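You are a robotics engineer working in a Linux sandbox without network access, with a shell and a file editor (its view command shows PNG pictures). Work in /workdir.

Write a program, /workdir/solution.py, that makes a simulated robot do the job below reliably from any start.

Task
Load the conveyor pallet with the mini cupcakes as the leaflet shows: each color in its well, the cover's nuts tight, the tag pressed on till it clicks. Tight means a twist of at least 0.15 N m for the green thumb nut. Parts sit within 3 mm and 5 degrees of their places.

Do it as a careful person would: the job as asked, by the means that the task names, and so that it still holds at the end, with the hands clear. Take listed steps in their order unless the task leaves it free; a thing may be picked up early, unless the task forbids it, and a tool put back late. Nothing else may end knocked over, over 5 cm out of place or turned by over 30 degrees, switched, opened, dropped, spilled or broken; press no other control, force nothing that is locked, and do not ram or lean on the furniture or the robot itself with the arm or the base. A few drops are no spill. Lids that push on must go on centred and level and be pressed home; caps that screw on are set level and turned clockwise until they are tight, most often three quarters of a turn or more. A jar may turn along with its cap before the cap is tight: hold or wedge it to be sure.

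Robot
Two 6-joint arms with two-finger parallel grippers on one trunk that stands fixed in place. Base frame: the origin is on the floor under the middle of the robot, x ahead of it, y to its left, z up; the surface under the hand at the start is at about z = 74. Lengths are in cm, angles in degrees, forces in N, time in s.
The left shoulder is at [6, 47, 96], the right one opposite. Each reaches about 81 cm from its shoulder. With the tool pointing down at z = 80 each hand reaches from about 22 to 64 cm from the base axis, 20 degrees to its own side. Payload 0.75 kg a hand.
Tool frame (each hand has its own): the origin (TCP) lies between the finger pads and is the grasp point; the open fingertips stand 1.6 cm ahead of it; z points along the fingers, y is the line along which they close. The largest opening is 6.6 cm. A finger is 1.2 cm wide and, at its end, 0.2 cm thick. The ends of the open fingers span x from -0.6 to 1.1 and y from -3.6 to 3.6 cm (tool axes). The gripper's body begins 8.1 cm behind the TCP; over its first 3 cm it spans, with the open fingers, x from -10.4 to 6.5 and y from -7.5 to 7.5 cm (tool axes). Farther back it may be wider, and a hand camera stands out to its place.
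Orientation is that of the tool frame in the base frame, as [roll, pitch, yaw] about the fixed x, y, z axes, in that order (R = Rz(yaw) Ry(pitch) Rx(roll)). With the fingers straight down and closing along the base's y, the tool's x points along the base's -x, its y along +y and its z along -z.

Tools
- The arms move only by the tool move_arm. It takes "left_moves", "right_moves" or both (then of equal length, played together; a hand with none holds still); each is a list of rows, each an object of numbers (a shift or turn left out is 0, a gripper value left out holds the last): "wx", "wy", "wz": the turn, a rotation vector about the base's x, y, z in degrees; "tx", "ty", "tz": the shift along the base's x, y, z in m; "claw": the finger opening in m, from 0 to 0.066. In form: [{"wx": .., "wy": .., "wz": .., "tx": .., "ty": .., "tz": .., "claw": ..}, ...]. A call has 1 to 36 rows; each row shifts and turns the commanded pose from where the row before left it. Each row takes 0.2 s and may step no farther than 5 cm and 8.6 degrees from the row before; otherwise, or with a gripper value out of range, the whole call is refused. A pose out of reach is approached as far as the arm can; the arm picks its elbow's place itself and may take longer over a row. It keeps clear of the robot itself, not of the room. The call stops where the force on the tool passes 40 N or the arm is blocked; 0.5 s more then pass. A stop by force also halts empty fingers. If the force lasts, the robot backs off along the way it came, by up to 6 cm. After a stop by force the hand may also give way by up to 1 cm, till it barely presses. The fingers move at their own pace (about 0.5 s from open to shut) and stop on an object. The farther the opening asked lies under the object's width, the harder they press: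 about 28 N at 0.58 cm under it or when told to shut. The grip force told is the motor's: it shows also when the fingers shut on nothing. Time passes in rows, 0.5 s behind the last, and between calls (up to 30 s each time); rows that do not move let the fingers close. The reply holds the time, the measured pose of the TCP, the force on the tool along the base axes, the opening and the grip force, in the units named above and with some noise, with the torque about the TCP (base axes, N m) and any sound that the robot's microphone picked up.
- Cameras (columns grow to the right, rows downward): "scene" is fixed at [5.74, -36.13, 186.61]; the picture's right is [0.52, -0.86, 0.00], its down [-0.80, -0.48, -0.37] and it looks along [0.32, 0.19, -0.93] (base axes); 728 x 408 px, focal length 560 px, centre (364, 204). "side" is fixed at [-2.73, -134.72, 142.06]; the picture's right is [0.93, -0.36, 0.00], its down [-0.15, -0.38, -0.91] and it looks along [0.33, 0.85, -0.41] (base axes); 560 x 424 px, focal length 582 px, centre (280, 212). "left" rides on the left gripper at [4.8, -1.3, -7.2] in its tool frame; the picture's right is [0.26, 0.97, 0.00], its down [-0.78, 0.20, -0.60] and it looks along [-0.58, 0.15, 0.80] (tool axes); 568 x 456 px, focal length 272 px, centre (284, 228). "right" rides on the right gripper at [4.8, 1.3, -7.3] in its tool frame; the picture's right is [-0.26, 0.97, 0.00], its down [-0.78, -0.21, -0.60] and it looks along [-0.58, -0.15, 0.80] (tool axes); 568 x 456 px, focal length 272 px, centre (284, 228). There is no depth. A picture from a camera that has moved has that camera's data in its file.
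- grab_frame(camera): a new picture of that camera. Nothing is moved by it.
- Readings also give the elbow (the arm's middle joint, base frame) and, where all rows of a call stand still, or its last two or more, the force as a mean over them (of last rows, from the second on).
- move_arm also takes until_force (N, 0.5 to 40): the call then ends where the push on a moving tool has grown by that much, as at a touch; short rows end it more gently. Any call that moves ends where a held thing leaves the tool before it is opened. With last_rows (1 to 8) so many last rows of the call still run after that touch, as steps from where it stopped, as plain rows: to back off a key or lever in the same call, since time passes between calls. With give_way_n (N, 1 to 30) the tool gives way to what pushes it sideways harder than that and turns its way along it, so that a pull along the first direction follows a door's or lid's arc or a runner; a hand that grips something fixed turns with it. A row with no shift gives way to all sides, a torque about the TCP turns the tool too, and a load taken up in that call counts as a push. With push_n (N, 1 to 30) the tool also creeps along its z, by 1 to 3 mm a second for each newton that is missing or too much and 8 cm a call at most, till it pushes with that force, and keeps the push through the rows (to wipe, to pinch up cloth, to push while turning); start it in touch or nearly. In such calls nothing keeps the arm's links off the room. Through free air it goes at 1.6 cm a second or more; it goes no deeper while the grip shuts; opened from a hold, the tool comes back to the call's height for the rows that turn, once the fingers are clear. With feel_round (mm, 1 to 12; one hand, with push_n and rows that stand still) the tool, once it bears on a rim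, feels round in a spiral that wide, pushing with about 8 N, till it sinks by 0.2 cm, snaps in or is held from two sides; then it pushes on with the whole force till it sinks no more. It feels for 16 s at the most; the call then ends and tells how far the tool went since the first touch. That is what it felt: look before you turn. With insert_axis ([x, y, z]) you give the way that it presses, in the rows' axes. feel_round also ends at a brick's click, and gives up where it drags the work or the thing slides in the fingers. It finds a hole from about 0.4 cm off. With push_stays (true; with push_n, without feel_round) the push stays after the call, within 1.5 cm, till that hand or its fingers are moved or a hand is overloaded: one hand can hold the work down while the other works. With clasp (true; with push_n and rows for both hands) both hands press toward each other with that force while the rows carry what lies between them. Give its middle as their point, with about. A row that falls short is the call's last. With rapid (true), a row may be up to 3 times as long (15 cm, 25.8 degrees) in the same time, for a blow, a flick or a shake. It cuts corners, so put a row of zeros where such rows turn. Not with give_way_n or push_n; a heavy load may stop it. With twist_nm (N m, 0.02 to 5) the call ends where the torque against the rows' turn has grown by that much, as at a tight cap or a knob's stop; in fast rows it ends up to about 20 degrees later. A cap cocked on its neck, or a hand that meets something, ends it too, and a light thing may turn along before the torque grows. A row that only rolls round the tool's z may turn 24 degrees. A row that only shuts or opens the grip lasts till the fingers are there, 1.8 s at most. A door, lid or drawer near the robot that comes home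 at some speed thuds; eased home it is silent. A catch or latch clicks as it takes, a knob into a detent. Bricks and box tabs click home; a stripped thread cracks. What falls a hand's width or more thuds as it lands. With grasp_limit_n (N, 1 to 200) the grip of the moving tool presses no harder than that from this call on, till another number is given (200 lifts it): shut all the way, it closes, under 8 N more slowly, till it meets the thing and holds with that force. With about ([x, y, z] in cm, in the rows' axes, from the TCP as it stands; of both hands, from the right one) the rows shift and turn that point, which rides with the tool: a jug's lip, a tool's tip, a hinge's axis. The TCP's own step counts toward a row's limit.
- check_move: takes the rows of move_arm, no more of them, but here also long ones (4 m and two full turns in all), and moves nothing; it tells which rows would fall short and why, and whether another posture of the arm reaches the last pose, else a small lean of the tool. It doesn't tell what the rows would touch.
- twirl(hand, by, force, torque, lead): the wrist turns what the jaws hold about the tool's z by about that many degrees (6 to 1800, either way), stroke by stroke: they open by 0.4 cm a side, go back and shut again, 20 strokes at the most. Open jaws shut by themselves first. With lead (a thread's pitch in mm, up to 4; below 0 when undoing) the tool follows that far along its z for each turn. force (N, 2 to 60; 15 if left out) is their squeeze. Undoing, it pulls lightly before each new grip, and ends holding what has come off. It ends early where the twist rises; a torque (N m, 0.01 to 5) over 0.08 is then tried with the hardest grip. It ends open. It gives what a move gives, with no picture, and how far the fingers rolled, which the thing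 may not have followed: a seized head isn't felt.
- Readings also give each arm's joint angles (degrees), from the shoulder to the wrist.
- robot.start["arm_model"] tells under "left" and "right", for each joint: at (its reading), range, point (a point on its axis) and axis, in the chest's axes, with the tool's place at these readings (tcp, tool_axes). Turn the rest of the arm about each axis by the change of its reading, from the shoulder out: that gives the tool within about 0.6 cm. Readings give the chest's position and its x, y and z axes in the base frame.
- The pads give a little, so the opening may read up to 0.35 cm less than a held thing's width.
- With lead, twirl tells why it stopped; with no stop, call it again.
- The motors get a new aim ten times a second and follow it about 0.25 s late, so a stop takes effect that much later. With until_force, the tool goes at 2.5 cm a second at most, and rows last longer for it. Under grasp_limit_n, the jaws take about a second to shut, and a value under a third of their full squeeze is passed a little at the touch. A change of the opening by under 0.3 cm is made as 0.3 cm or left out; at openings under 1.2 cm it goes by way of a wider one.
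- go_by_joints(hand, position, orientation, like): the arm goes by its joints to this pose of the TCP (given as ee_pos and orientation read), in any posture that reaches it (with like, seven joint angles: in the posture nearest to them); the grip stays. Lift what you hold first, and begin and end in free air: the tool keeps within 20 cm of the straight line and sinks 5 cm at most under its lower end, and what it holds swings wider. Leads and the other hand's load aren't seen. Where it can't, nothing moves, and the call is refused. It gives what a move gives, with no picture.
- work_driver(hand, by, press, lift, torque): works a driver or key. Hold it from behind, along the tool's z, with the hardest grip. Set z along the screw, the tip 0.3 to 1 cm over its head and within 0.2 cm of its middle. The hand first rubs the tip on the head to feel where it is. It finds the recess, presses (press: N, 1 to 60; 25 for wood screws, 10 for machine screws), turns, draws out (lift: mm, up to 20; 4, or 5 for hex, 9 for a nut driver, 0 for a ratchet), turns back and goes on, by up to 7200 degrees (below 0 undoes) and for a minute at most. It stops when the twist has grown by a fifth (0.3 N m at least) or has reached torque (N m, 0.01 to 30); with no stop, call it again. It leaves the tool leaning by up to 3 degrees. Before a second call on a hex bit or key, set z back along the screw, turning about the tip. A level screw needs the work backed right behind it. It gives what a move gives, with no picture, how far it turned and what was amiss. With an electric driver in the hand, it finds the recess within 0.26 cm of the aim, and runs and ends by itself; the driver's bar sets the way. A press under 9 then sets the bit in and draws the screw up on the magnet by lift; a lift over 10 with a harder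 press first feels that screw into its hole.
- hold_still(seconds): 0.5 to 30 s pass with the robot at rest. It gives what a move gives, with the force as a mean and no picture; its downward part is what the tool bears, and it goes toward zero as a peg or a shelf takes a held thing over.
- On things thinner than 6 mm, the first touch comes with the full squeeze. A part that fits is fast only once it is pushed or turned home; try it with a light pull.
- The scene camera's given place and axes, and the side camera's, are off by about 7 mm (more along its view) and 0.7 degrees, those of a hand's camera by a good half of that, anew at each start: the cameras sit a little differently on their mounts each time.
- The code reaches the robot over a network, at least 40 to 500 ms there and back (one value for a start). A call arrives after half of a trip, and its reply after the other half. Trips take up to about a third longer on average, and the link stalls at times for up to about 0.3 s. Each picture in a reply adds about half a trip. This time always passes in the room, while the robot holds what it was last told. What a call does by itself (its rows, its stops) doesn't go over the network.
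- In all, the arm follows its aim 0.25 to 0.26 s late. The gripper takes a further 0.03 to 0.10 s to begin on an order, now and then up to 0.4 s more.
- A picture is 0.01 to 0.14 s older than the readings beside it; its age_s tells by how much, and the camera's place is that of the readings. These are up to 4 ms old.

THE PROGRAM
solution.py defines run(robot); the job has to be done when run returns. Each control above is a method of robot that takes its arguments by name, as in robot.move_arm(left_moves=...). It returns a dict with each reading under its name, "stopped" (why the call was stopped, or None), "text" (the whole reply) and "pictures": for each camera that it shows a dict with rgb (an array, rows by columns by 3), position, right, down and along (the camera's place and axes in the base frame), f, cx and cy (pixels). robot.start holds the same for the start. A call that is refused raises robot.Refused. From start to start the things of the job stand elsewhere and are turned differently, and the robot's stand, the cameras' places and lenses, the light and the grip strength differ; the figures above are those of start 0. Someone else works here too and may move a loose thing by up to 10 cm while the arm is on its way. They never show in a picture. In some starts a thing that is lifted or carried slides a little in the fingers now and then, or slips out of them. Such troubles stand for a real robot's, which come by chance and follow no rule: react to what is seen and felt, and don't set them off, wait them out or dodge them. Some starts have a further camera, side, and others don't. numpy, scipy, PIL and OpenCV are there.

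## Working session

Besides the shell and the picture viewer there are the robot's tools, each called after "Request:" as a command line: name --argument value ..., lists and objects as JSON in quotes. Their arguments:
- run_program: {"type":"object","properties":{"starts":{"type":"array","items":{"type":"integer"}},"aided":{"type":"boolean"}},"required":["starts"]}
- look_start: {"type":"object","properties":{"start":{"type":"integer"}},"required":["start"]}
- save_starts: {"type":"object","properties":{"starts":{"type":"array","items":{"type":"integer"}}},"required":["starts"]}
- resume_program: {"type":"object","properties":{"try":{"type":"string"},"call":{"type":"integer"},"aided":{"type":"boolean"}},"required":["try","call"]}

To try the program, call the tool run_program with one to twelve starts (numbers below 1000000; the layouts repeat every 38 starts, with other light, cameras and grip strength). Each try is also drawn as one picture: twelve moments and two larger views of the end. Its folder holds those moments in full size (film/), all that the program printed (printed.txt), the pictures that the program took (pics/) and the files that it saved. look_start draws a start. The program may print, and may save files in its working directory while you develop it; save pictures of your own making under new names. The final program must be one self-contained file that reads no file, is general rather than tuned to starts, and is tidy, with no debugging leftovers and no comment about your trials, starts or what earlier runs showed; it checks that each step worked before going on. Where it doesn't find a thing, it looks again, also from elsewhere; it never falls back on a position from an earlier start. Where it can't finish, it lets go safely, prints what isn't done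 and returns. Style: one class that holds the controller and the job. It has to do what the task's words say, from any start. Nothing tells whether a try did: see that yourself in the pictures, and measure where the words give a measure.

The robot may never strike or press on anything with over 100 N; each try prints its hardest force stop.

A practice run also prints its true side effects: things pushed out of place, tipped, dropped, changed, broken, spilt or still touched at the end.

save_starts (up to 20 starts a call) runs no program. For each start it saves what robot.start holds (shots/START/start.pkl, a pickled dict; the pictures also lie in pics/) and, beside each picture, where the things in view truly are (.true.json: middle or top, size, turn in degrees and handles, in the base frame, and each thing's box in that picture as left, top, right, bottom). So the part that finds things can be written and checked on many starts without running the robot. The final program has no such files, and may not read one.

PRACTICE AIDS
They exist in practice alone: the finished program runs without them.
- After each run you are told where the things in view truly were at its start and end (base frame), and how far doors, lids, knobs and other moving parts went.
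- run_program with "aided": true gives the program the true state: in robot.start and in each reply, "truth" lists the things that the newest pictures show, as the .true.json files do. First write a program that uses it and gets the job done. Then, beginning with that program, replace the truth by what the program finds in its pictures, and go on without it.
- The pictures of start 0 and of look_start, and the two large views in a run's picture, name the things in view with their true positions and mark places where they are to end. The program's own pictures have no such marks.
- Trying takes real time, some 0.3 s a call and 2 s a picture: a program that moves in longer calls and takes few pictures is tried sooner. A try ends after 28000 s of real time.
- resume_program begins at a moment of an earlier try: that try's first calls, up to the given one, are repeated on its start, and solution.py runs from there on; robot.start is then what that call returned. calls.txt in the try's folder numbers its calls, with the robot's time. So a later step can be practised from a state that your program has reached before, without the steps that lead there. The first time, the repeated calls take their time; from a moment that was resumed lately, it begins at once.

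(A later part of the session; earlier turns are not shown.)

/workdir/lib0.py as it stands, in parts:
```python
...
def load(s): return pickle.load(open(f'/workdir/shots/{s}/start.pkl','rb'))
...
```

View /workdir/v/a.png

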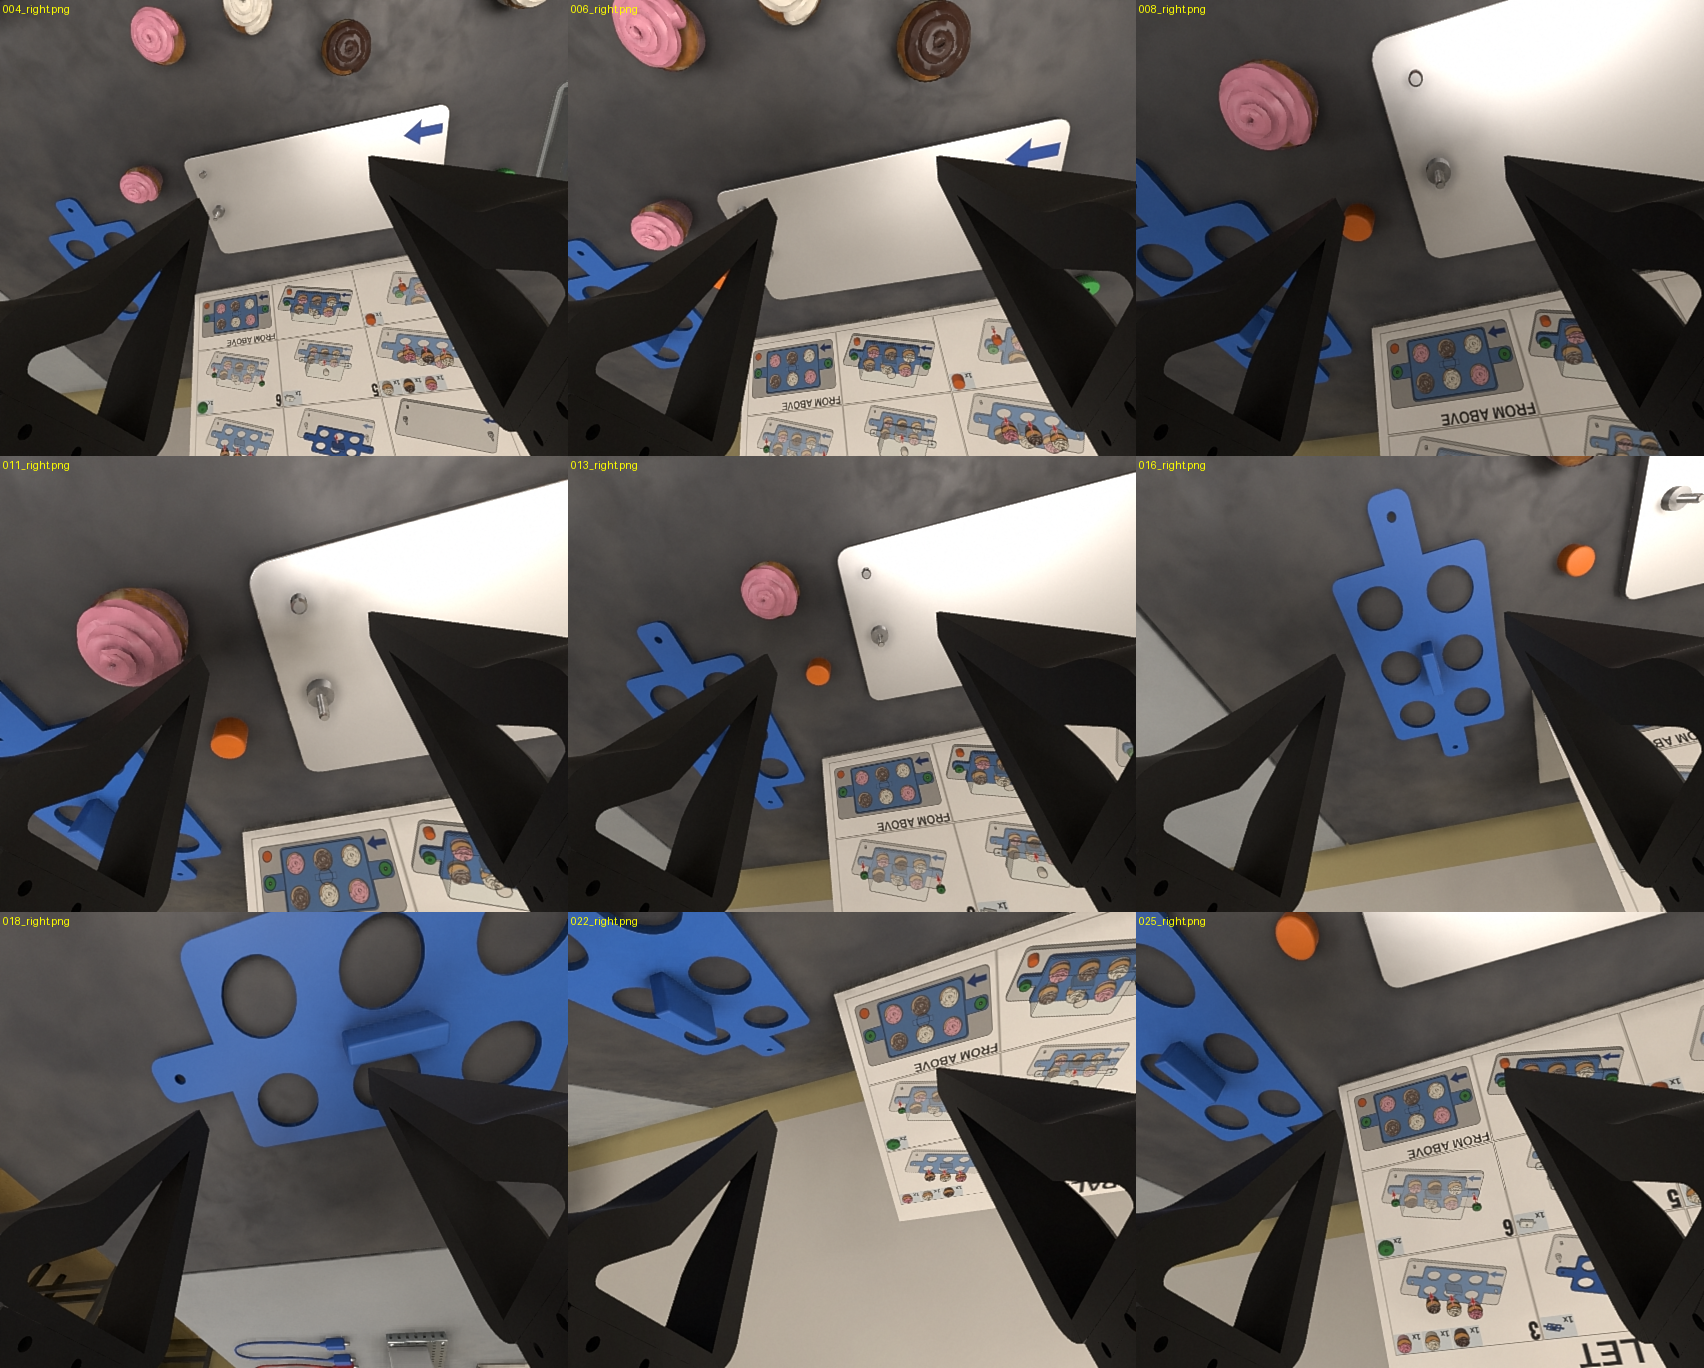

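View /workdir/v/b.png

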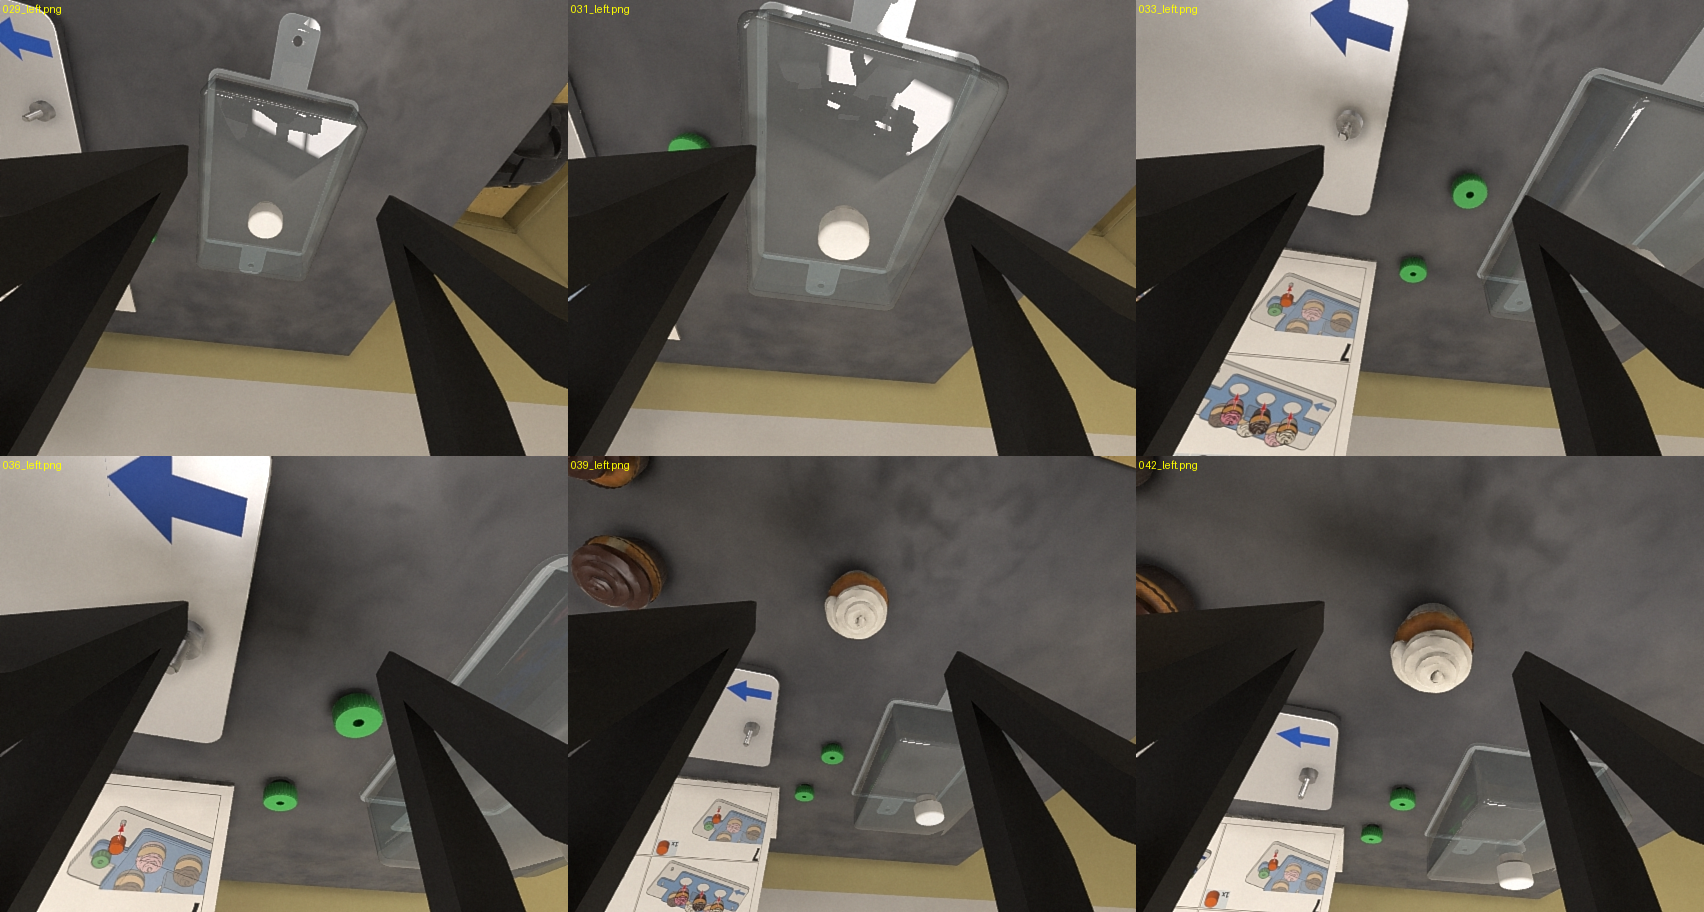

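```bash
cd /workdir; cat > zoom.py <<'E'
import sys
from PIL import Image, ImageDraw
def zoom(items,out,cols=3,S=560):
    W=Image.new('RGB',(S*cols,S*((len(items)+cols-1)//cols)))
    for k,(f,x,y,r) in enumerate(items):
        im=(Image.open(f) if isinstance(f,str) else Image.fromarray(f)).convert('RGB').crop((x-r,y-r,x+r,y+r)).resize((S,S),Image.BICUBIC)
        d=ImageDraw.Draw(im)
        st=10 if r<=60 else 20 if r<130 else 50
        for v in range((x-r)//st*st+st,x+r,st):
            X=(v-(x-r))*S/(2*r); d.line([(X,0),(X,6)],fill=(255,255,0)); d.text((X-8,7),str(v),fill=(255,0,0))
        for v in range((y-r)//st*st+st,y+r,st):
            Y=(v-(y-r))*S/(2*r); d.line([(0,Y),(6,Y)],fill=(255,255,0)); d.text((8,Y-5),str(v),fill=(255,0,0))
        W.paste(im,((k%cols)*S,(k//cols)*S))
    W.save(out)
E
python3 - <<'E'
from zoom import *
p='runs/004_start0/pics/'
zoom([(p+'011_right.png',320,242,35),(p+'011_right.png',298,148,25),(p+'016_right.png',540,42,30),(p+'042_left.png',170,325,30),(p+'036_left.png',358,260,40),(p+'042_left.png',295,192,60)],'v/z.png')
E
```

```text
(no output)
```

View /workdir/v/z.png

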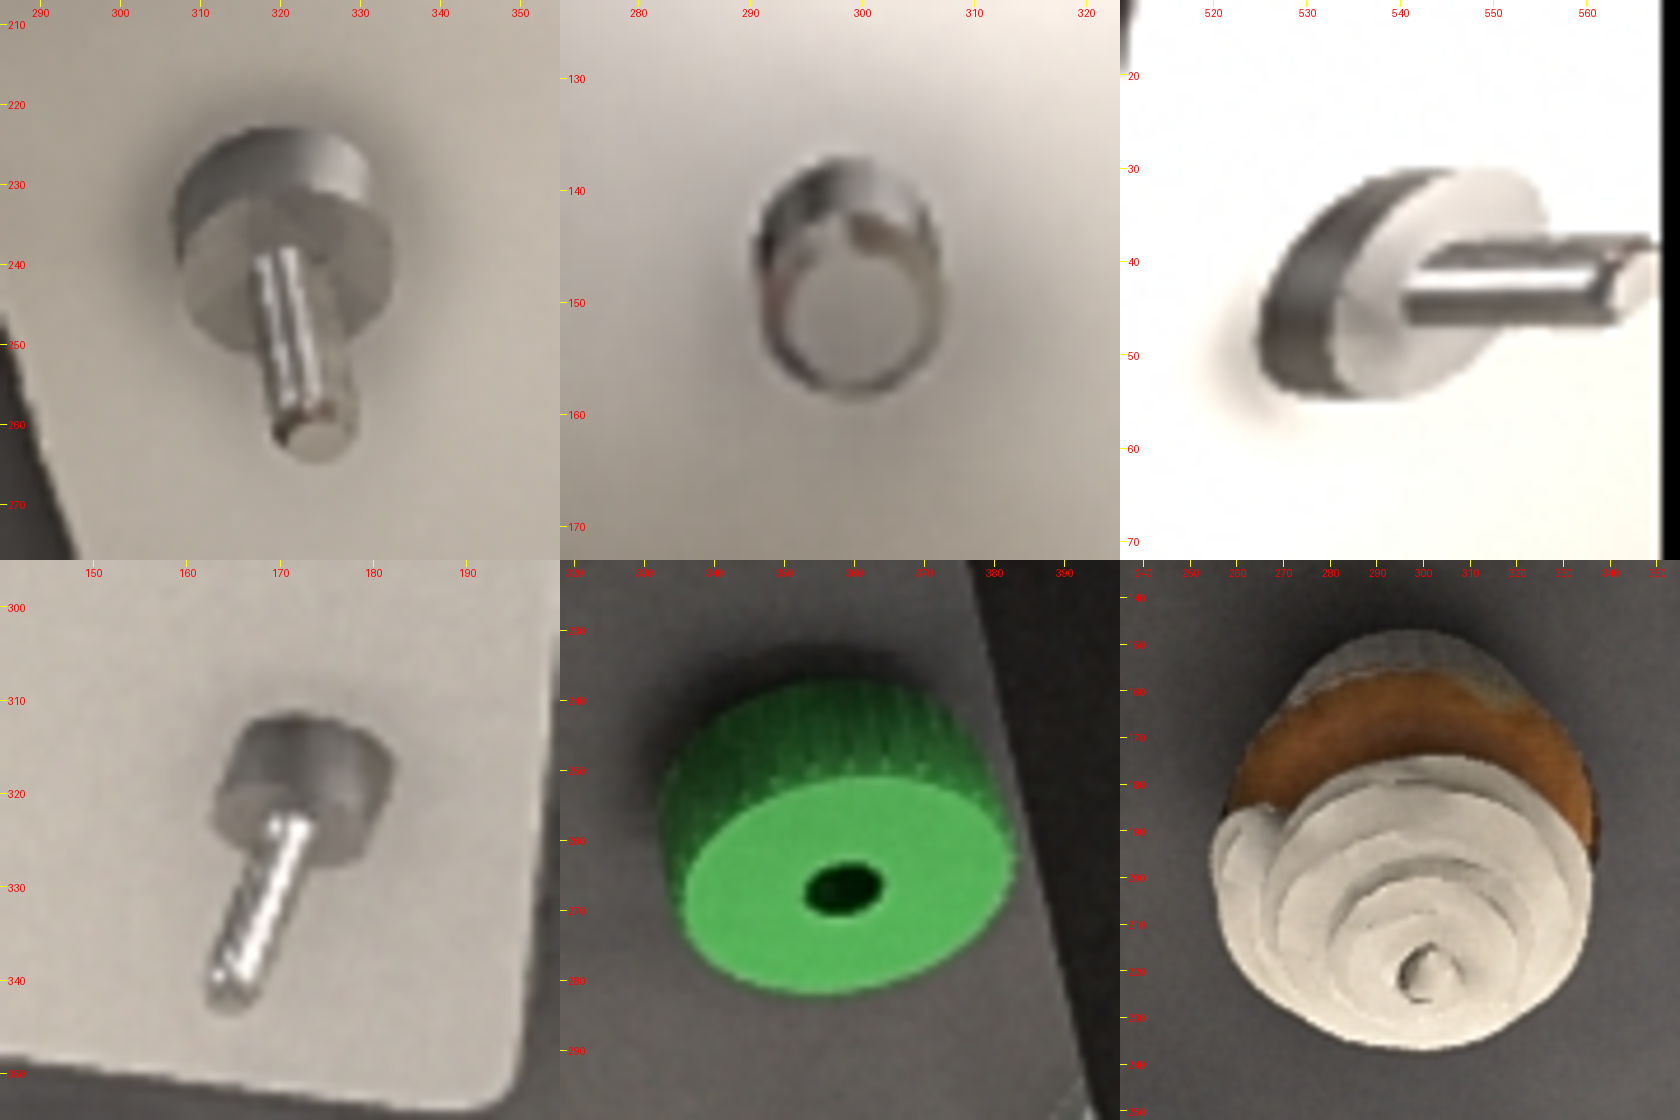

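```bash
cd /workdir; cat > solution.py <<'E'
import numpy as np, pickle
from scipy.spatial.transform import Rotation as Ro
DOWN=np.diag([-1.,1,-1])
def Rz(a): return Ro.from_euler('z',a,degrees=True).as_matrix()
def Ry(a): return Ro.from_euler('y',a,degrees=True).as_matrix()
def Rx(a): return Ro.from_euler('x',a,degrees=True).as_matrix()
def run(robot):
    last=[robot.start]; log=[]; moves=[]
    T={t['name']:t for t in robot.start['truth']}
    cmd={}
    for h in ('left','right'):
        cmd[h]=[np.array(robot.start[h+'_ee_pos']),Ro.from_euler('xyz',robot.start[h+'_orientation'],degrees=True).as_matrix()]
    def go(h,p,R,claw=None,still=2):
        p0,R0=cmd[h]
        d=np.array(p)-p0; w=Ro.from_matrix(R@R0.T).as_rotvec(degrees=True)
        n=int(max(1,np.ceil(np.linalg.norm(d)/3),np.ceil(np.linalg.norm(w)/8)))
        rows=[dict(tx=d[0]/n/100,ty=d[1]/n/100,tz=d[2]/n/100,wx=w[0]/n,wy=w[1]/n,wz=w[2]/n) for i in range(n)]+[dict(tx=0.0)]*still
        if claw is not None: rows[0]=dict(rows[0],claw=claw)
        r=robot.move_arm(**{h+'_moves':rows})
        cmd[h]=[np.array(p,float),R]
        print('GO',h,np.round(p,2),np.round(Ro.from_matrix(R).as_euler('xyz',degrees=True),1),'->',r['clock'],r[h+'_ee_pos'],r[h+'_orientation'],r[h+'_ft_force'],r[h+'_grip_width'],r['stopped'])
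        last[0]=r
        moves.append((h,cmd[h],{k:v for k,v in r.items() if k not in('pictures','truth')}))
        return r
    def pic(c,tag):
        r=robot.grab_frame(camera=c)
        log.append((c,tag,r['pictures'][c],{k:v for k,v in last[0].items() if k!='pictures'}))
        return r
    rng=np.random.default_rng(1)
    P=np.array(T['conveyor pallet']['centre'])
    go('left',[25,45,100],DOWN); go('right',[25,-45,100],DOWN); pic('scene','s')
    for h,sg in (('right',-1),('left',1)):
        go(h,[P[0]-3,P[1]+sg*8,100],DOWN)
        for w in (.066,.05,.04,.026,.012,0,.066):
            go(h,cmd[h][0],DOWN,claw=w,still=4); pic(h,'f')
        for i in range(26):
            yaw=rng.uniform(-100,40)*sg if i%3 else rng.uniform(-15,15)
            R=Rz(yaw)@Ry(rng.uniform(-8,25)*(i%2))@Rx(rng.uniform(-12,12)*(i%2))@DOWN
            z=rng.uniform(86,104)
            ray=R@np.array([-.2,0,1.]); cam=np.array([P[0]+rng.uniform(-4,4),P[1]+rng.uniform(-6,6),74.6])-ray/-ray[2]*(z+7-74.6)
            p=cam-R@np.array([4.8,0,-7.3]); p[0]=min(p[0],P[0]+3)
            go(h,p,R); pic(h,'p')
        go(h,[P[0]-3,P[1]+sg*8,100],DOWN)
        O=np.array(T['nest plate' if h=='right' else 'clear cover']['centre'])
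        for i in range(10):
            yaw=rng.uniform(-90,90)
            R=Rz(yaw)@Ry(rng.uniform(0,20)*(i%2))@DOWN
            z=rng.uniform(90,104)
            ray=R@np.array([-.2,0,1.]); cam=np.array([O[0],O[1],74.6])-ray/-ray[2]*(z+7-74.6)
            p=cam-R@np.array([4.8,0,-7.3]); p[0]=min(p[0],P[0]+6)
            go(h,p,R); pic(h,'o')
        go(h,[25,sg*45,100],DOWN)
    pickle.dump((log,moves,{k:v for k,v in robot.start.items()}),open('log.pkl','wb'))
E
```

```text
(no output)
```

Request:
run_program --starts '[0,4,11]' --aided true

```text
start 0: the program ran to its end; ended at 260 s after 181 calls; force stops 0; side effects: none; picture: runs/005_start0/film.png
truly, at the start (base frame, cm): conveyor pallet middle [46.6, -13.2, 75.9], turned -92.0 degrees; nest plate middle [54.9, -48.5, 75.8], turned -1.0 degrees; pink mini cupcake middle [26.2, -24.6, 76.7], turned 78.0 degrees; white mini cupcake middle [30.4, 8.5, 76.7], turned -110.0 degrees; brown mini cupcake middle [31.6, -7.5, 76.7], turned 3.0 degrees; white mini cupcake middle [26.0, -15.6, 76.7], turned -24.0 degrees; brown mini cupcake middle [24.4, -7.2, 76.7], turned 57.0 degrees; pink mini cupcake middle [39.6, -34.6, 76.7], turned 11.0 degrees; clear cover middle [51.0, 21.6, 77.9], turned -180.0 degrees; green thumb nut middle [50.6, 10.1, 74.8], turned -112.0 degrees; green thumb nut middle [60.9, 7.7, 74.8], turned 64.0 degrees; orange tag middle [48.7, -33.9, 74.9], turned 44.0 degrees; cupcake pallet leaflet middle [71.0, -16.9, 87.3], turned -89.0 degrees
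truly, at the end (base frame, cm): conveyor pallet middle [46.6, -13.2, 75.9], turned -92.0 degrees; nest plate middle [54.9, -48.5, 75.8], turned -1.0 degrees; pink mini cupcake middle [26.2, -24.6, 76.7], turned 78.0 degrees; white mini cupcake middle [30.4, 8.5, 76.7], turned -110.0 degrees; brown mini cupcake middle [31.6, -7.5, 76.7], turned 3.0 degrees; white mini cupcake middle [26.0, -15.6, 76.7], turned -24.0 degrees; brown mini cupcake middle [24.4, -7.2, 76.7], turned 57.0 degrees; pink mini cupcake middle [39.6, -34.6, 76.7], turned 11.0 degrees; clear cover middle [51.0, 21.6, 77.9], turned -180.0 degrees; green thumb nut middle [50.6, 10.1, 74.8], turned -112.0 degrees; green thumb nut middle [60.9, 7.7, 74.8], turned 64.0 degrees; orange tag middle [48.7, -33.9, 74.9], turned 44.0 degrees
6.59 None
GO left [ 46.97 -15.05  93.95] [178.6 -10.2 118.8] -> 201.2 [37.44, 7.72, 99.82] [-173.1, 10.8, 113.0] [-7.2, 7.5, -2.3] 6.59 None
GO left [ 46.43 -11.94  86.71] [-180.     0.  -144.7] -> 205.2 [37.08, 11.19, 92.75] [-174.9, 22.2, -151.2] [-3.3, 8.7, -0.5] 6.59 None
GO left [ 45.55 -11.13 102.73] [-177.6   -0.3 -176.4] -> 207.8 [36.09, 11.31, 107.78] [-172.8, 20.8, 177.7] [-0.4, 0.3, -4.9] 6.59 None
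GO left [ 49.6  -19.79  88.18] [180.    0.   89.1] -> 211.7 [39.91, 3.11, 94.03] [-172.0, 21.4, 83.8] [-9.6, 8.3, -1.6] 6.59 None
GO left [ 42.28 -18.36  87.1 ] [176.6   6.1 131.2] -> 214.3 [33.06, 4.54, 92.52] [-177.8, 25.9, 123.3] [5.3, -7.6, -0.6] 6.59 None
GO left [45.02 -9.33 90.51] [180.    0.  173.2] -> 216.9 [35.51, 13.25, 96.21] [-174.5, 21.0, 166.2] [2.7, -4.8, -1.1] 6.59 None
GO left [ 40.5  -15.4  101.06] [ 172.6    3.8 -175.6] -> 219.3 [31.31, 7.59, 107.09] [177.0, 24.2, 174.7] [-2.2, 9.4, -4.7] 6.59 None
GO left [ 43.6  -5.2 100. ] [180.   0. 180.] -> 221.5 [34.38, 17.25, 106.06] [-174.3, 21.3, 174.0] [4.4, -7.3, 3.9] 6.59 None
GO left [50.38 22.47 96.62] [180.    0.  125.4] -> 224.6 [40.89, 45.1, 102.92] [-172.1, 21.6, 120.1] [-6.2, -0.9, -2.6] 6.59 None
GO left [52.6  21.78 96.58] [-180.    -9.6 -176. ] -> 227.6 [43.07, 44.66, 102.72] [-172.2, 11.2, 178.3] [-5.1, 1.0, -3.6] 6.59 None
GO left [50.72 21.96 93.59] [180.    0.  128.4] -> 230.6 [41.46, 44.49, 100.38] [-172.7, 21.7, 122.6] [-0.2, -1.3, 2.2] 6.59 None
GO left [51.8  24.44 93.21] [-180.   -10.3 -105.7] -> 235.2 [42.18, 47.23, 99.59] [-173.2, 11.5, -111.7] [-6.7, 1.3, -3.5] 6.59 None
GO left [50.62 22.23 94.97] [180.    0.  121.4] -> 240.0 [41.1, 44.68, 101.3] [-171.7, 21.7, 116.6] [-6.8, -2.0, -2.0] 6.59 None
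GO left [52.6 22.7 89.5] [-180.   -10.  -157.8] -> 243.8 [43.29, 45.43, 96.32] [-172.2, 11.8, -163.6] [-0.1, 1.3, 1.6] 6.59 None
GO left [ 50.    19.87 101.29] [ 180.    0. -120.] -> 246.2 [40.69, 42.58, 107.12] [-175.2, 21.4, -126.7] [-0.7, 1.4, -4.7] 6.59 None
GO left [52.6  26.78 97.86] [ 180.   -18.5 -123.7] -> 248.2 [43.03, 49.19, 104.08] [-172.2, 3.1, -129.2] [-7.5, -1.5, -3.5] 6.59 None
GO left [50.56 22.4  95.85] [180.    0.  118.9] -> 252.6 [40.92, 45.13, 102.2] [-171.7, 21.7, 114.0] [-6.9, -1.1, -3.2] 6.59 None
GO left [52.59 22.3  98.59] [ 180.    -7.6 -156.2] -> 256.2 [43.05, 44.96, 104.71] [-172.8, 13.1, -162.2] [-4.4, 1.5, -4.6] 6.59 None
GO left [ 25  45 100] [180.   0. 180.] -> 260.0 [15.75, 67.21, 106.58] [-171.8, 22.0, 174.5] [1.4, -4.8, -3.8] 6.59 None

start 4: the program ran to its end; ended at 248 s after 181 calls; force stops 0; side effects: none; picture: runs/005_start4/film.png
truly, at the start (base frame, cm): conveyor pallet middle [46.5, 6.5, 75.9], turned -90.0 degrees; nest plate middle [50.7, -28.5, 75.8], turned 39.0 degrees; pink mini cupcake middle [31.9, -9.1, 76.7], turned 172.0 degrees; white mini cupcake middle [29.2, 18.3, 76.7], turned 8.0 degrees; brown mini cupcake middle [33.6, 10.9, 76.7], turned 110.0 degrees; white mini cupcake middle [33.0, 3.4, 76.7], turned 59.0 degrees; brown mini cupcake middle [41.7, 27.1, 76.7], turned 124.0 degrees; pink mini cupcake middle [25.0, -0.1, 76.7], turned 155.0 degrees; clear cover middle [40.5, 43.0, 77.9], turned -6.0 degrees; green thumb nut middle [55.0, 30.4, 74.8], turned -115.0 degrees; green thumb nut middle [48.1, 27.0, 74.8], turned -92.0 degrees; orange tag middle [64.9, -10.1, 74.9], turned 2.0 degrees; cupcake pallet leaflet middle [70.6, 17.4, 87.3], turned -96.0 degrees
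truly, at the end (base frame, cm): conveyor pallet middle [46.5, 6.5, 75.9], turned -90.0 degrees; nest plate middle [50.7, -28.5, 75.8], turned 39.0 degrees; pink mini cupcake middle [31.9, -9.1, 76.7], turned 172.0 degrees; white mini cupcake middle [29.2, 18.3, 76.7], turned 8.0 degrees; brown mini cupcake middle [33.6, 10.9, 76.7], turned 110.0 degrees; white mini cupcake middle [33.0, 3.4, 76.7], turned 59.0 degrees; brown mini cupcake middle [41.7, 27.1, 76.7], turned 124.0 degrees; pink mini cupcake middle [25.0, -0.1, 76.7], turned 155.0 degrees; clear cover middle [40.5, 43.0, 77.9], turned -6.0 degrees; green thumb nut middle [55.0, 30.4, 74.8], turned -115.0 degrees; green thumb nut middle [48.1, 27.0, 74.8], turned -92.0 degrees; orange tag middle [64.9, -10.1, 74.9], turned 2.0 degrees
0, -2.4] 6.58 None
GO left [46.87  4.65 93.95] [178.6 -10.2 118.8] -> 191.7 [44.25, 12.2, 96.6] [-173.3, 9.8, 136.4] [-8.7, 6.7, -2.3] 6.58 None
GO left [46.33  7.76 86.71] [-180.     0.  -144.7] -> 195.6 [43.88, 15.62, 89.53] [-170.5, 20.6, -126.4] [-5.6, 7.0, -0.7] 6.58 None
GO left [ 45.45   8.57 102.73] [-177.6   -0.3 -176.4] -> 198.2 [43.04, 16.04, 104.52] [-169.0, 18.3, -157.6] [-0.9, -0.6, -4.3] 6.58 None
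GO left [49.5  -0.09 88.18] [180.    0.   89.1] -> 201.9 [46.79, 7.53, 90.77] [-167.7, 19.1, 108.3] [-10.4, 7.3, -0.4] 6.58 None
GO left [42.18  1.34 87.1 ] [176.6   6.1 131.2] -> 204.4 [39.9, 9.02, 89.16] [-171.0, 25.3, 148.8] [6.3, -7.5, -1.8] 6.58 None
GO left [44.92 10.37 90.51] [180.    0.  173.2] -> 207.0 [42.44, 17.93, 92.39] [-170.7, 19.0, -169.2] [3.6, -2.9, -2.6] 6.58 None
GO left [ 40.4    4.3  101.06] [ 172.6    3.8 -175.6] -> 209.3 [38.13, 12.06, 103.78] [-176.7, 25.8, -160.3] [-5.1, 8.2, -2.7] 6.58 None
GO left [ 43.5  14.5 100. ] [180.   0. 180.] -> 211.4 [41.51, 21.92, 102.6] [-170.5, 19.7, -161.8] [6.2, -5.8, 1.5] 6.58 None
GO left [39.88 43.87 96.62] [180.    0.  125.4] -> 214.5 [37.47, 51.19, 99.63] [-168.0, 19.6, 144.4] [-5.3, -2.5, -1.0] 6.58 None
GO left [43.11 43.18 96.58] [-180.    -9.6 -176. ] -> 217.5 [40.54, 50.73, 99.6] [-172.1, 10.1, -158.5] [-6.4, -0.5, -3.3] 6.58 None
GO left [40.22 43.36 93.59] [180.    0.  128.4] -> 220.4 [38.0, 50.72, 97.0] [-168.6, 19.7, 147.1] [0.1, -0.9, 1.5] 6.58 None
GO left [41.3  45.84 93.21] [-180.   -10.3 -105.7] -> 224.9 [38.78, 53.29, 96.39] [-173.2, 10.5, -88.3] [-5.9, -0.1, -1.9] 6.58 None
GO left [40.12 43.63 94.97] [180.    0.  121.4] -> 229.7 [37.63, 50.75, 98.11] [-167.9, 19.8, 140.2] [-6.0, -2.9, -2.0] 6.58 None
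GO left [43.21 44.1  89.5 ] [-180.   -10.  -157.8] -> 233.2 [40.63, 51.62, 92.61] [-172.7, 10.0, -140.3] [-5.7, -0.4, -1.9] 6.58 None
GO left [ 39.5   41.27 101.29] [ 180.    0. -120.] -> 235.5 [37.1, 48.69, 103.94] [-170.9, 20.1, -102.3] [0.3, 2.0, -3.1] 6.58 None
GO left [43.96 48.18 97.86] [ 180.   -18.5 -123.7] -> 237.4 [41.45, 55.3, 100.94] [-175.3, 2.3, -106.3] [-8.0, -1.9, -3.1] 6.58 None
GO left [40.06 43.8  95.85] [180.    0.  118.9] -> 241.8 [37.66, 50.98, 99.21] [-167.9, 19.6, 137.5] [-4.3, -2.8, -1.3] 6.58 None
GO left [42.09 43.7  98.59] [ 180.    -7.6 -156.2] -> 245.3 [39.58, 51.08, 101.61] [-171.8, 12.1, -138.7] [-5.4, 0.2, -2.5] 6.58 None
GO left [ 25  45 100] [180.   0. 180.] -> 247.9 [22.79, 52.42, 103.79] [-168.9, 20.0, -161.4] [3.9, 0.4, 3.4] 6.58 None

start 11: the program ran to its end; ended at 299 s after 181 calls; force stops 0; side effects: none; picture: runs/005_start11/film.png
truly, at the start (base frame, cm): conveyor pallet middle [50.1, 3.7, 75.9], turned -88.0 degrees; nest plate middle [39.0, -39.1, 75.8], turned 40.0 degrees; pink mini cupcake middle [41.9, -17.7, 76.7], turned 99.0 degrees; white mini cupcake middle [29.2, 20.8, 76.7], turned -57.0 degrees; brown mini cupcake middle [37.3, 3.3, 76.7], turned -7.0 degrees; white mini cupcake middle [35.5, -6.3, 76.7], turned 65.0 degrees; brown mini cupcake middle [25.0, 2.7, 76.7], turned 153.0 degrees; pink mini cupcake middle [28.5, -14.5, 76.7], turned 152.0 degrees; clear cover middle [54.3, 42.5, 77.9], turned -22.0 degrees; green thumb nut middle [36.1, 15.5, 74.8], turned 86.0 degrees; green thumb nut middle [46.6, 25.6, 74.8], turned -1.0 degrees; orange tag middle [48.3, -20.3, 74.9], turned -127.0 degrees
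truly, at the end (base frame, cm): conveyor pallet middle [50.1, 3.7, 75.9], turned -88.0 degrees; nest plate middle [39.0, -39.1, 75.8], turned 40.0 degrees; pink mini cupcake middle [41.9, -17.7, 76.7], turned 99.0 degrees; white mini cupcake middle [29.2, 20.8, 76.7], turned -57.0 degrees; brown mini cupcake middle [37.3, 3.3, 76.7], turned -7.0 degrees; white mini cupcake middle [35.5, -6.3, 76.7], turned 65.0 degrees; brown mini cupcake middle [25.0, 2.7, 76.7], turned 153.0 degrees; pink mini cupcake middle [28.5, -14.5, 76.7], turned 152.0 degrees; clear cover middle [54.3, 42.5, 77.9], turned -22.0 degrees; green thumb nut middle [36.1, 15.5, 74.8], turned 86.0 degrees; green thumb nut middle [46.6, 25.6, 74.8], turned -1.0 degrees; orange tag middle [48.3, -20.3, 74.9], turned -127.0 degrees
 -3.4] 6.58 None
GO left [50.47  1.85 93.95] [178.6 -10.2 118.8] -> 231.8 [44.87, 13.88, 99.03] [-174.9, 10.3, 125.9] [-7.7, 5.7, -3.1] 6.58 None
GO left [49.93  4.96 86.71] [-180.     0.  -144.7] -> 236.3 [44.55, 17.61, 91.79] [-173.9, 21.4, -137.1] [-4.6, 5.5, 0.7] 6.58 None
GO left [ 49.05   5.77 102.73] [-177.6   -0.3 -176.4] -> 239.4 [43.59, 17.63, 106.8] [-172.3, 19.3, -168.2] [-0.7, -1.6, -3.5] 6.58 None
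GO left [53.1  -2.89 88.18] [180.    0.   89.1] -> 243.7 [47.44, 9.34, 93.07] [-171.2, 20.3, 97.6] [-7.5, 3.9, -0.7] 6.58 None
GO left [45.78 -1.46 87.1 ] [176.6   6.1 131.2] -> 246.8 [40.63, 10.96, 91.61] [-175.5, 26.1, 138.1] [6.4, -5.8, -0.7] 6.58 None
GO left [48.52  7.57 90.51] [180.    0.  173.2] -> 249.9 [42.78, 19.84, 94.8] [-174.2, 19.6, -179.7] [0.4, 0.0, -3.8] 6.58 None
GO left [ 44.     1.5  101.06] [ 172.6    3.8 -175.6] -> 252.9 [38.78, 13.9, 106.15] [178.6, 25.3, -171.0] [-3.5, 6.9, -3.0] 6.58 None
GO left [ 47.1  11.7 100. ] [180.   0. 180.] -> 255.6 [41.99, 23.48, 104.89] [-173.7, 20.4, -172.2] [6.2, -5.9, 1.9] 6.58 None
GO left [53.68 43.37 96.62] [180.    0.  125.4] -> 259.2 [48.17, 55.27, 101.82] [-171.2, 20.8, 134.0] [-7.3, -4.6, -3.6] 6.58 None
GO left [56.1  42.68 96.58] [-180.    -9.6 -176. ] -> 262.7 [50.6, 54.91, 101.62] [-173.8, 10.5, -168.4] [-5.2, -1.2, -1.9] 6.58 None
GO left [54.02 42.86 93.59] [180.    0.  128.4] -> 266.2 [48.79, 54.73, 99.22] [-172.0, 21.1, 136.5] [-0.5, -1.6, 2.6] 6.58 None
GO left [55.1  45.34 93.21] [-180.   -10.3 -105.7] -> 271.3 [49.45, 57.44, 98.54] [-175.4, 10.9, -98.3] [-7.0, 0.3, -1.1] 6.58 None
GO left [53.92 43.13 94.97] [180.    0.  121.4] -> 276.6 [48.52, 54.93, 100.36] [-171.3, 21.1, 129.8] [-7.2, -3.7, -2.1] 6.58 None
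GO left [56.1 43.6 89.5] [-180.   -10.  -157.8] -> 280.7 [50.67, 55.74, 94.96] [-174.1, 10.6, -150.3] [-3.6, 0.5, 0.1] 6.58 None
GO left [ 53.3   40.77 101.29] [ 180.    0. -120.] -> 283.6 [48.17, 52.81, 105.93] [-174.7, 20.5, -113.1] [-0.3, 0.5, -3.3] 6.58 None
GO left [56.1  47.68 97.86] [ 180.   -18.5 -123.7] -> 286.1 [50.75, 59.3, 103.21] [-176.1, 2.5, -116.3] [-7.8, -3.5, -3.6] 6.58 None
GO left [53.86 43.3  95.85] [180.    0.  118.9] -> 291.0 [48.48, 55.06, 101.19] [-171.1, 21.0, 127.2] [-6.4, -3.9, -3.2] 6.58 None
GO left [55.89 43.2  98.59] [ 180.    -7.6 -156.2] -> 295.1 [50.45, 55.44, 103.67] [-174.1, 12.3, -148.7] [-6.3, -0.1, -3.9] 6.58 None
GO left [ 25  45 100] [180.   0. 180.] -> 299.2 [19.69, 56.88, 106.19] [-172.2, 21.2, -171.9] [3.5, 0.5, 3.0] 6.58 None
```

```bash
cd /workdir; python3 - <<'E'
import pickle,numpy as np
from scipy.spatial.transform import Rotation as Ro
for s in (0,4,11):
    log,moves,st=pickle.load(open(f'runs/005_start{s}/log.pkl','rb'))
    prev={'left':np.zeros(3),'right':np.zeros(3)}
    for i,(h,(p,R),r) in enumerate(moves):
        e=np.array(r[h+'_ee_pos'])-p
        if np.linalg.norm(e-prev[h])>2.5 or r['stopped']:
            print(s,i,h,p.round(1),e.round(1),r['stopped'],r[h+'_joint angles'],[l for l in r['text'].split('\n') if l.split(':')[0] not in r], np.linalg.norm(p[:2]-[6,47 if h=='left' else -47]).round(1))
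        prev[h]=e
E
```

```text
0 21 right [ 48.6 -10.8 102.2] [-0.  -3.9 -2.5] None [36.8, 54.0, 0.0, 14.9, 1.0, 117.9, -26.9] [] 55.9
0 48 left [ 43.6  -5.2 100. ] [-3.   8.6 -0.2] None [51.6, 53.9, 0.0, 14.7, 0.1, 111.5, 51.3] [] 64.3
0 56 left [ 48.  -11.9  96.6] [-7.5 15.1  3.1] None [51.7, 54.8, 0.0, 13.0, 0.1, 112.0, 51.6] [] 72.4
0 57 left [ 49.6 -14.8  92.8] [-9.3 17.8  6.9] None [51.7, 54.9, 0.0, 13.0, 1.2, 112.0, 49.2] [] 75.7
0 64 left [ 48.5 -20.  100.9] [-9.1 22.6  5.9] None [60.7, 47.1, 0.0, 17.0, -23.0, 108.0, 77.8] [] 79.3
4 2 right [ 43.5  -1.5 100. ] [-1.2 -3.5  0.3] None [49.0, 53.1, 0.0, 15.4, 0.6, 111.5, 49.1] [] 59.0
4 10 right [ 42.7   5.6 102.8] [ -0.4 -10.4  -2.8] None [49.1, 54.7, 0.0, 12.9, 0.6, 112.7, 49.2] [] 64.1
4 11 right [49.5  6.1 85.8] [ -2.1 -10.8  -0.1] None [44.0, 68.2, 0.0, 14.2, 4.7, 99.3, 58.3] [] 68.7
4 15 right [ 44.8   8.6 100.1] [ -0.4 -10.4  -6.5] None [48.1, 59.9, 0.0, 15.6, 4.8, 100.7, 32.2] [] 67.8
4 16 right [48.5 10.5 86.8] [ -2.9 -11.7   2.4] None [48.1, 63.5, 0.0, 16.9, 3.6, 95.4, 47.9] [] 71.5
4 18 right [43.7  8.4 99.9] [ -0.4 -13.2  -0.9] None [44.4, 54.7, 0.0, 15.6, 12.5, 109.2, -4.8] [] 67.1
4 21 right [ 48.5   8.9 102.2] [ -0.4 -18.5  -4.1] None [37.8, 54.9, 0.0, 16.9, 11.7, 108.7, 4.2] [] 70.2
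4 57 left [49.5  4.9 92.8] [-1.9  3.5  2.6] None [43.0, 57.6, 0.0, 16.4, -0.2, 107.5, 55.1] [] 60.6
4 64 left [ 48.4  -0.3 100.9] [-1.9  7.3  3. ] None [52.2, 51.1, 0.0, 15.2, -23.2, 106.5, 94.0] [] 63.5
11 2 right [ 47.1  -4.3 100. ] [-1.6 -3.5 -0.1] None [44.7, 53.9, 0.0, 14.5, 0.4, 111.7, 44.8] [] 59.3
11 10 right [ 46.3   2.8 102.8] [ -0.8 -10.5  -3.7] None [44.9, 54.5, 0.0, 15.0, 0.0, 111.4, 45.0] [] 64.0
11 11 right [53.1  3.3 85.8] [ -3.4 -10.9   2.4] None [40.9, 65.4, 0.0, 14.9, 3.5, 101.1, 52.6] [] 68.9
11 15 right [ 48.4   5.8 100.1] [ -2.4 -10.2  -4.2] None [45.8, 58.1, 0.0, 14.5, 3.0, 104.0, 29.9] [] 67.7
11 16 right [52.1  7.7 86.8] [ -4.8 -11.5   4.4] None [45.8, 60.0, 0.0, 19.8, 1.6, 96.6, 45.6] [] 71.5
11 18 right [47.3  5.6 99.9] [ -2.5 -13.1   2.1] None [41.7, 52.4, 0.0, 14.1, 11.5, 112.1, -6.8] [] 66.9
11 21 right [ 52.1   6.1 102.2] [ -2.5 -18.9  -1. ] None [34.6, 48.1, 0.0, 23.9, 10.2, 106.4, 1.2] [] 70.3
11 56 left [51.5  5.  96.6] [-3.3  5.4  2.1] None [41.1, 53.9, 0.0, 17.2, -0.6, 109.7, 44.1] [] 61.9
11 57 left [53.1  2.1 92.8] [-5.   8.   5.9] None [41.1, 54.2, 0.0, 16.4, 0.3, 109.9, 42.3] [] 65.1
11 64 left [ 52.   -3.1 100.9] [-5.  12.1  4.9] None [50.3, 48.9, 0.0, 15.3, -22.8, 108.7, 81.2] [] 68.0
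```

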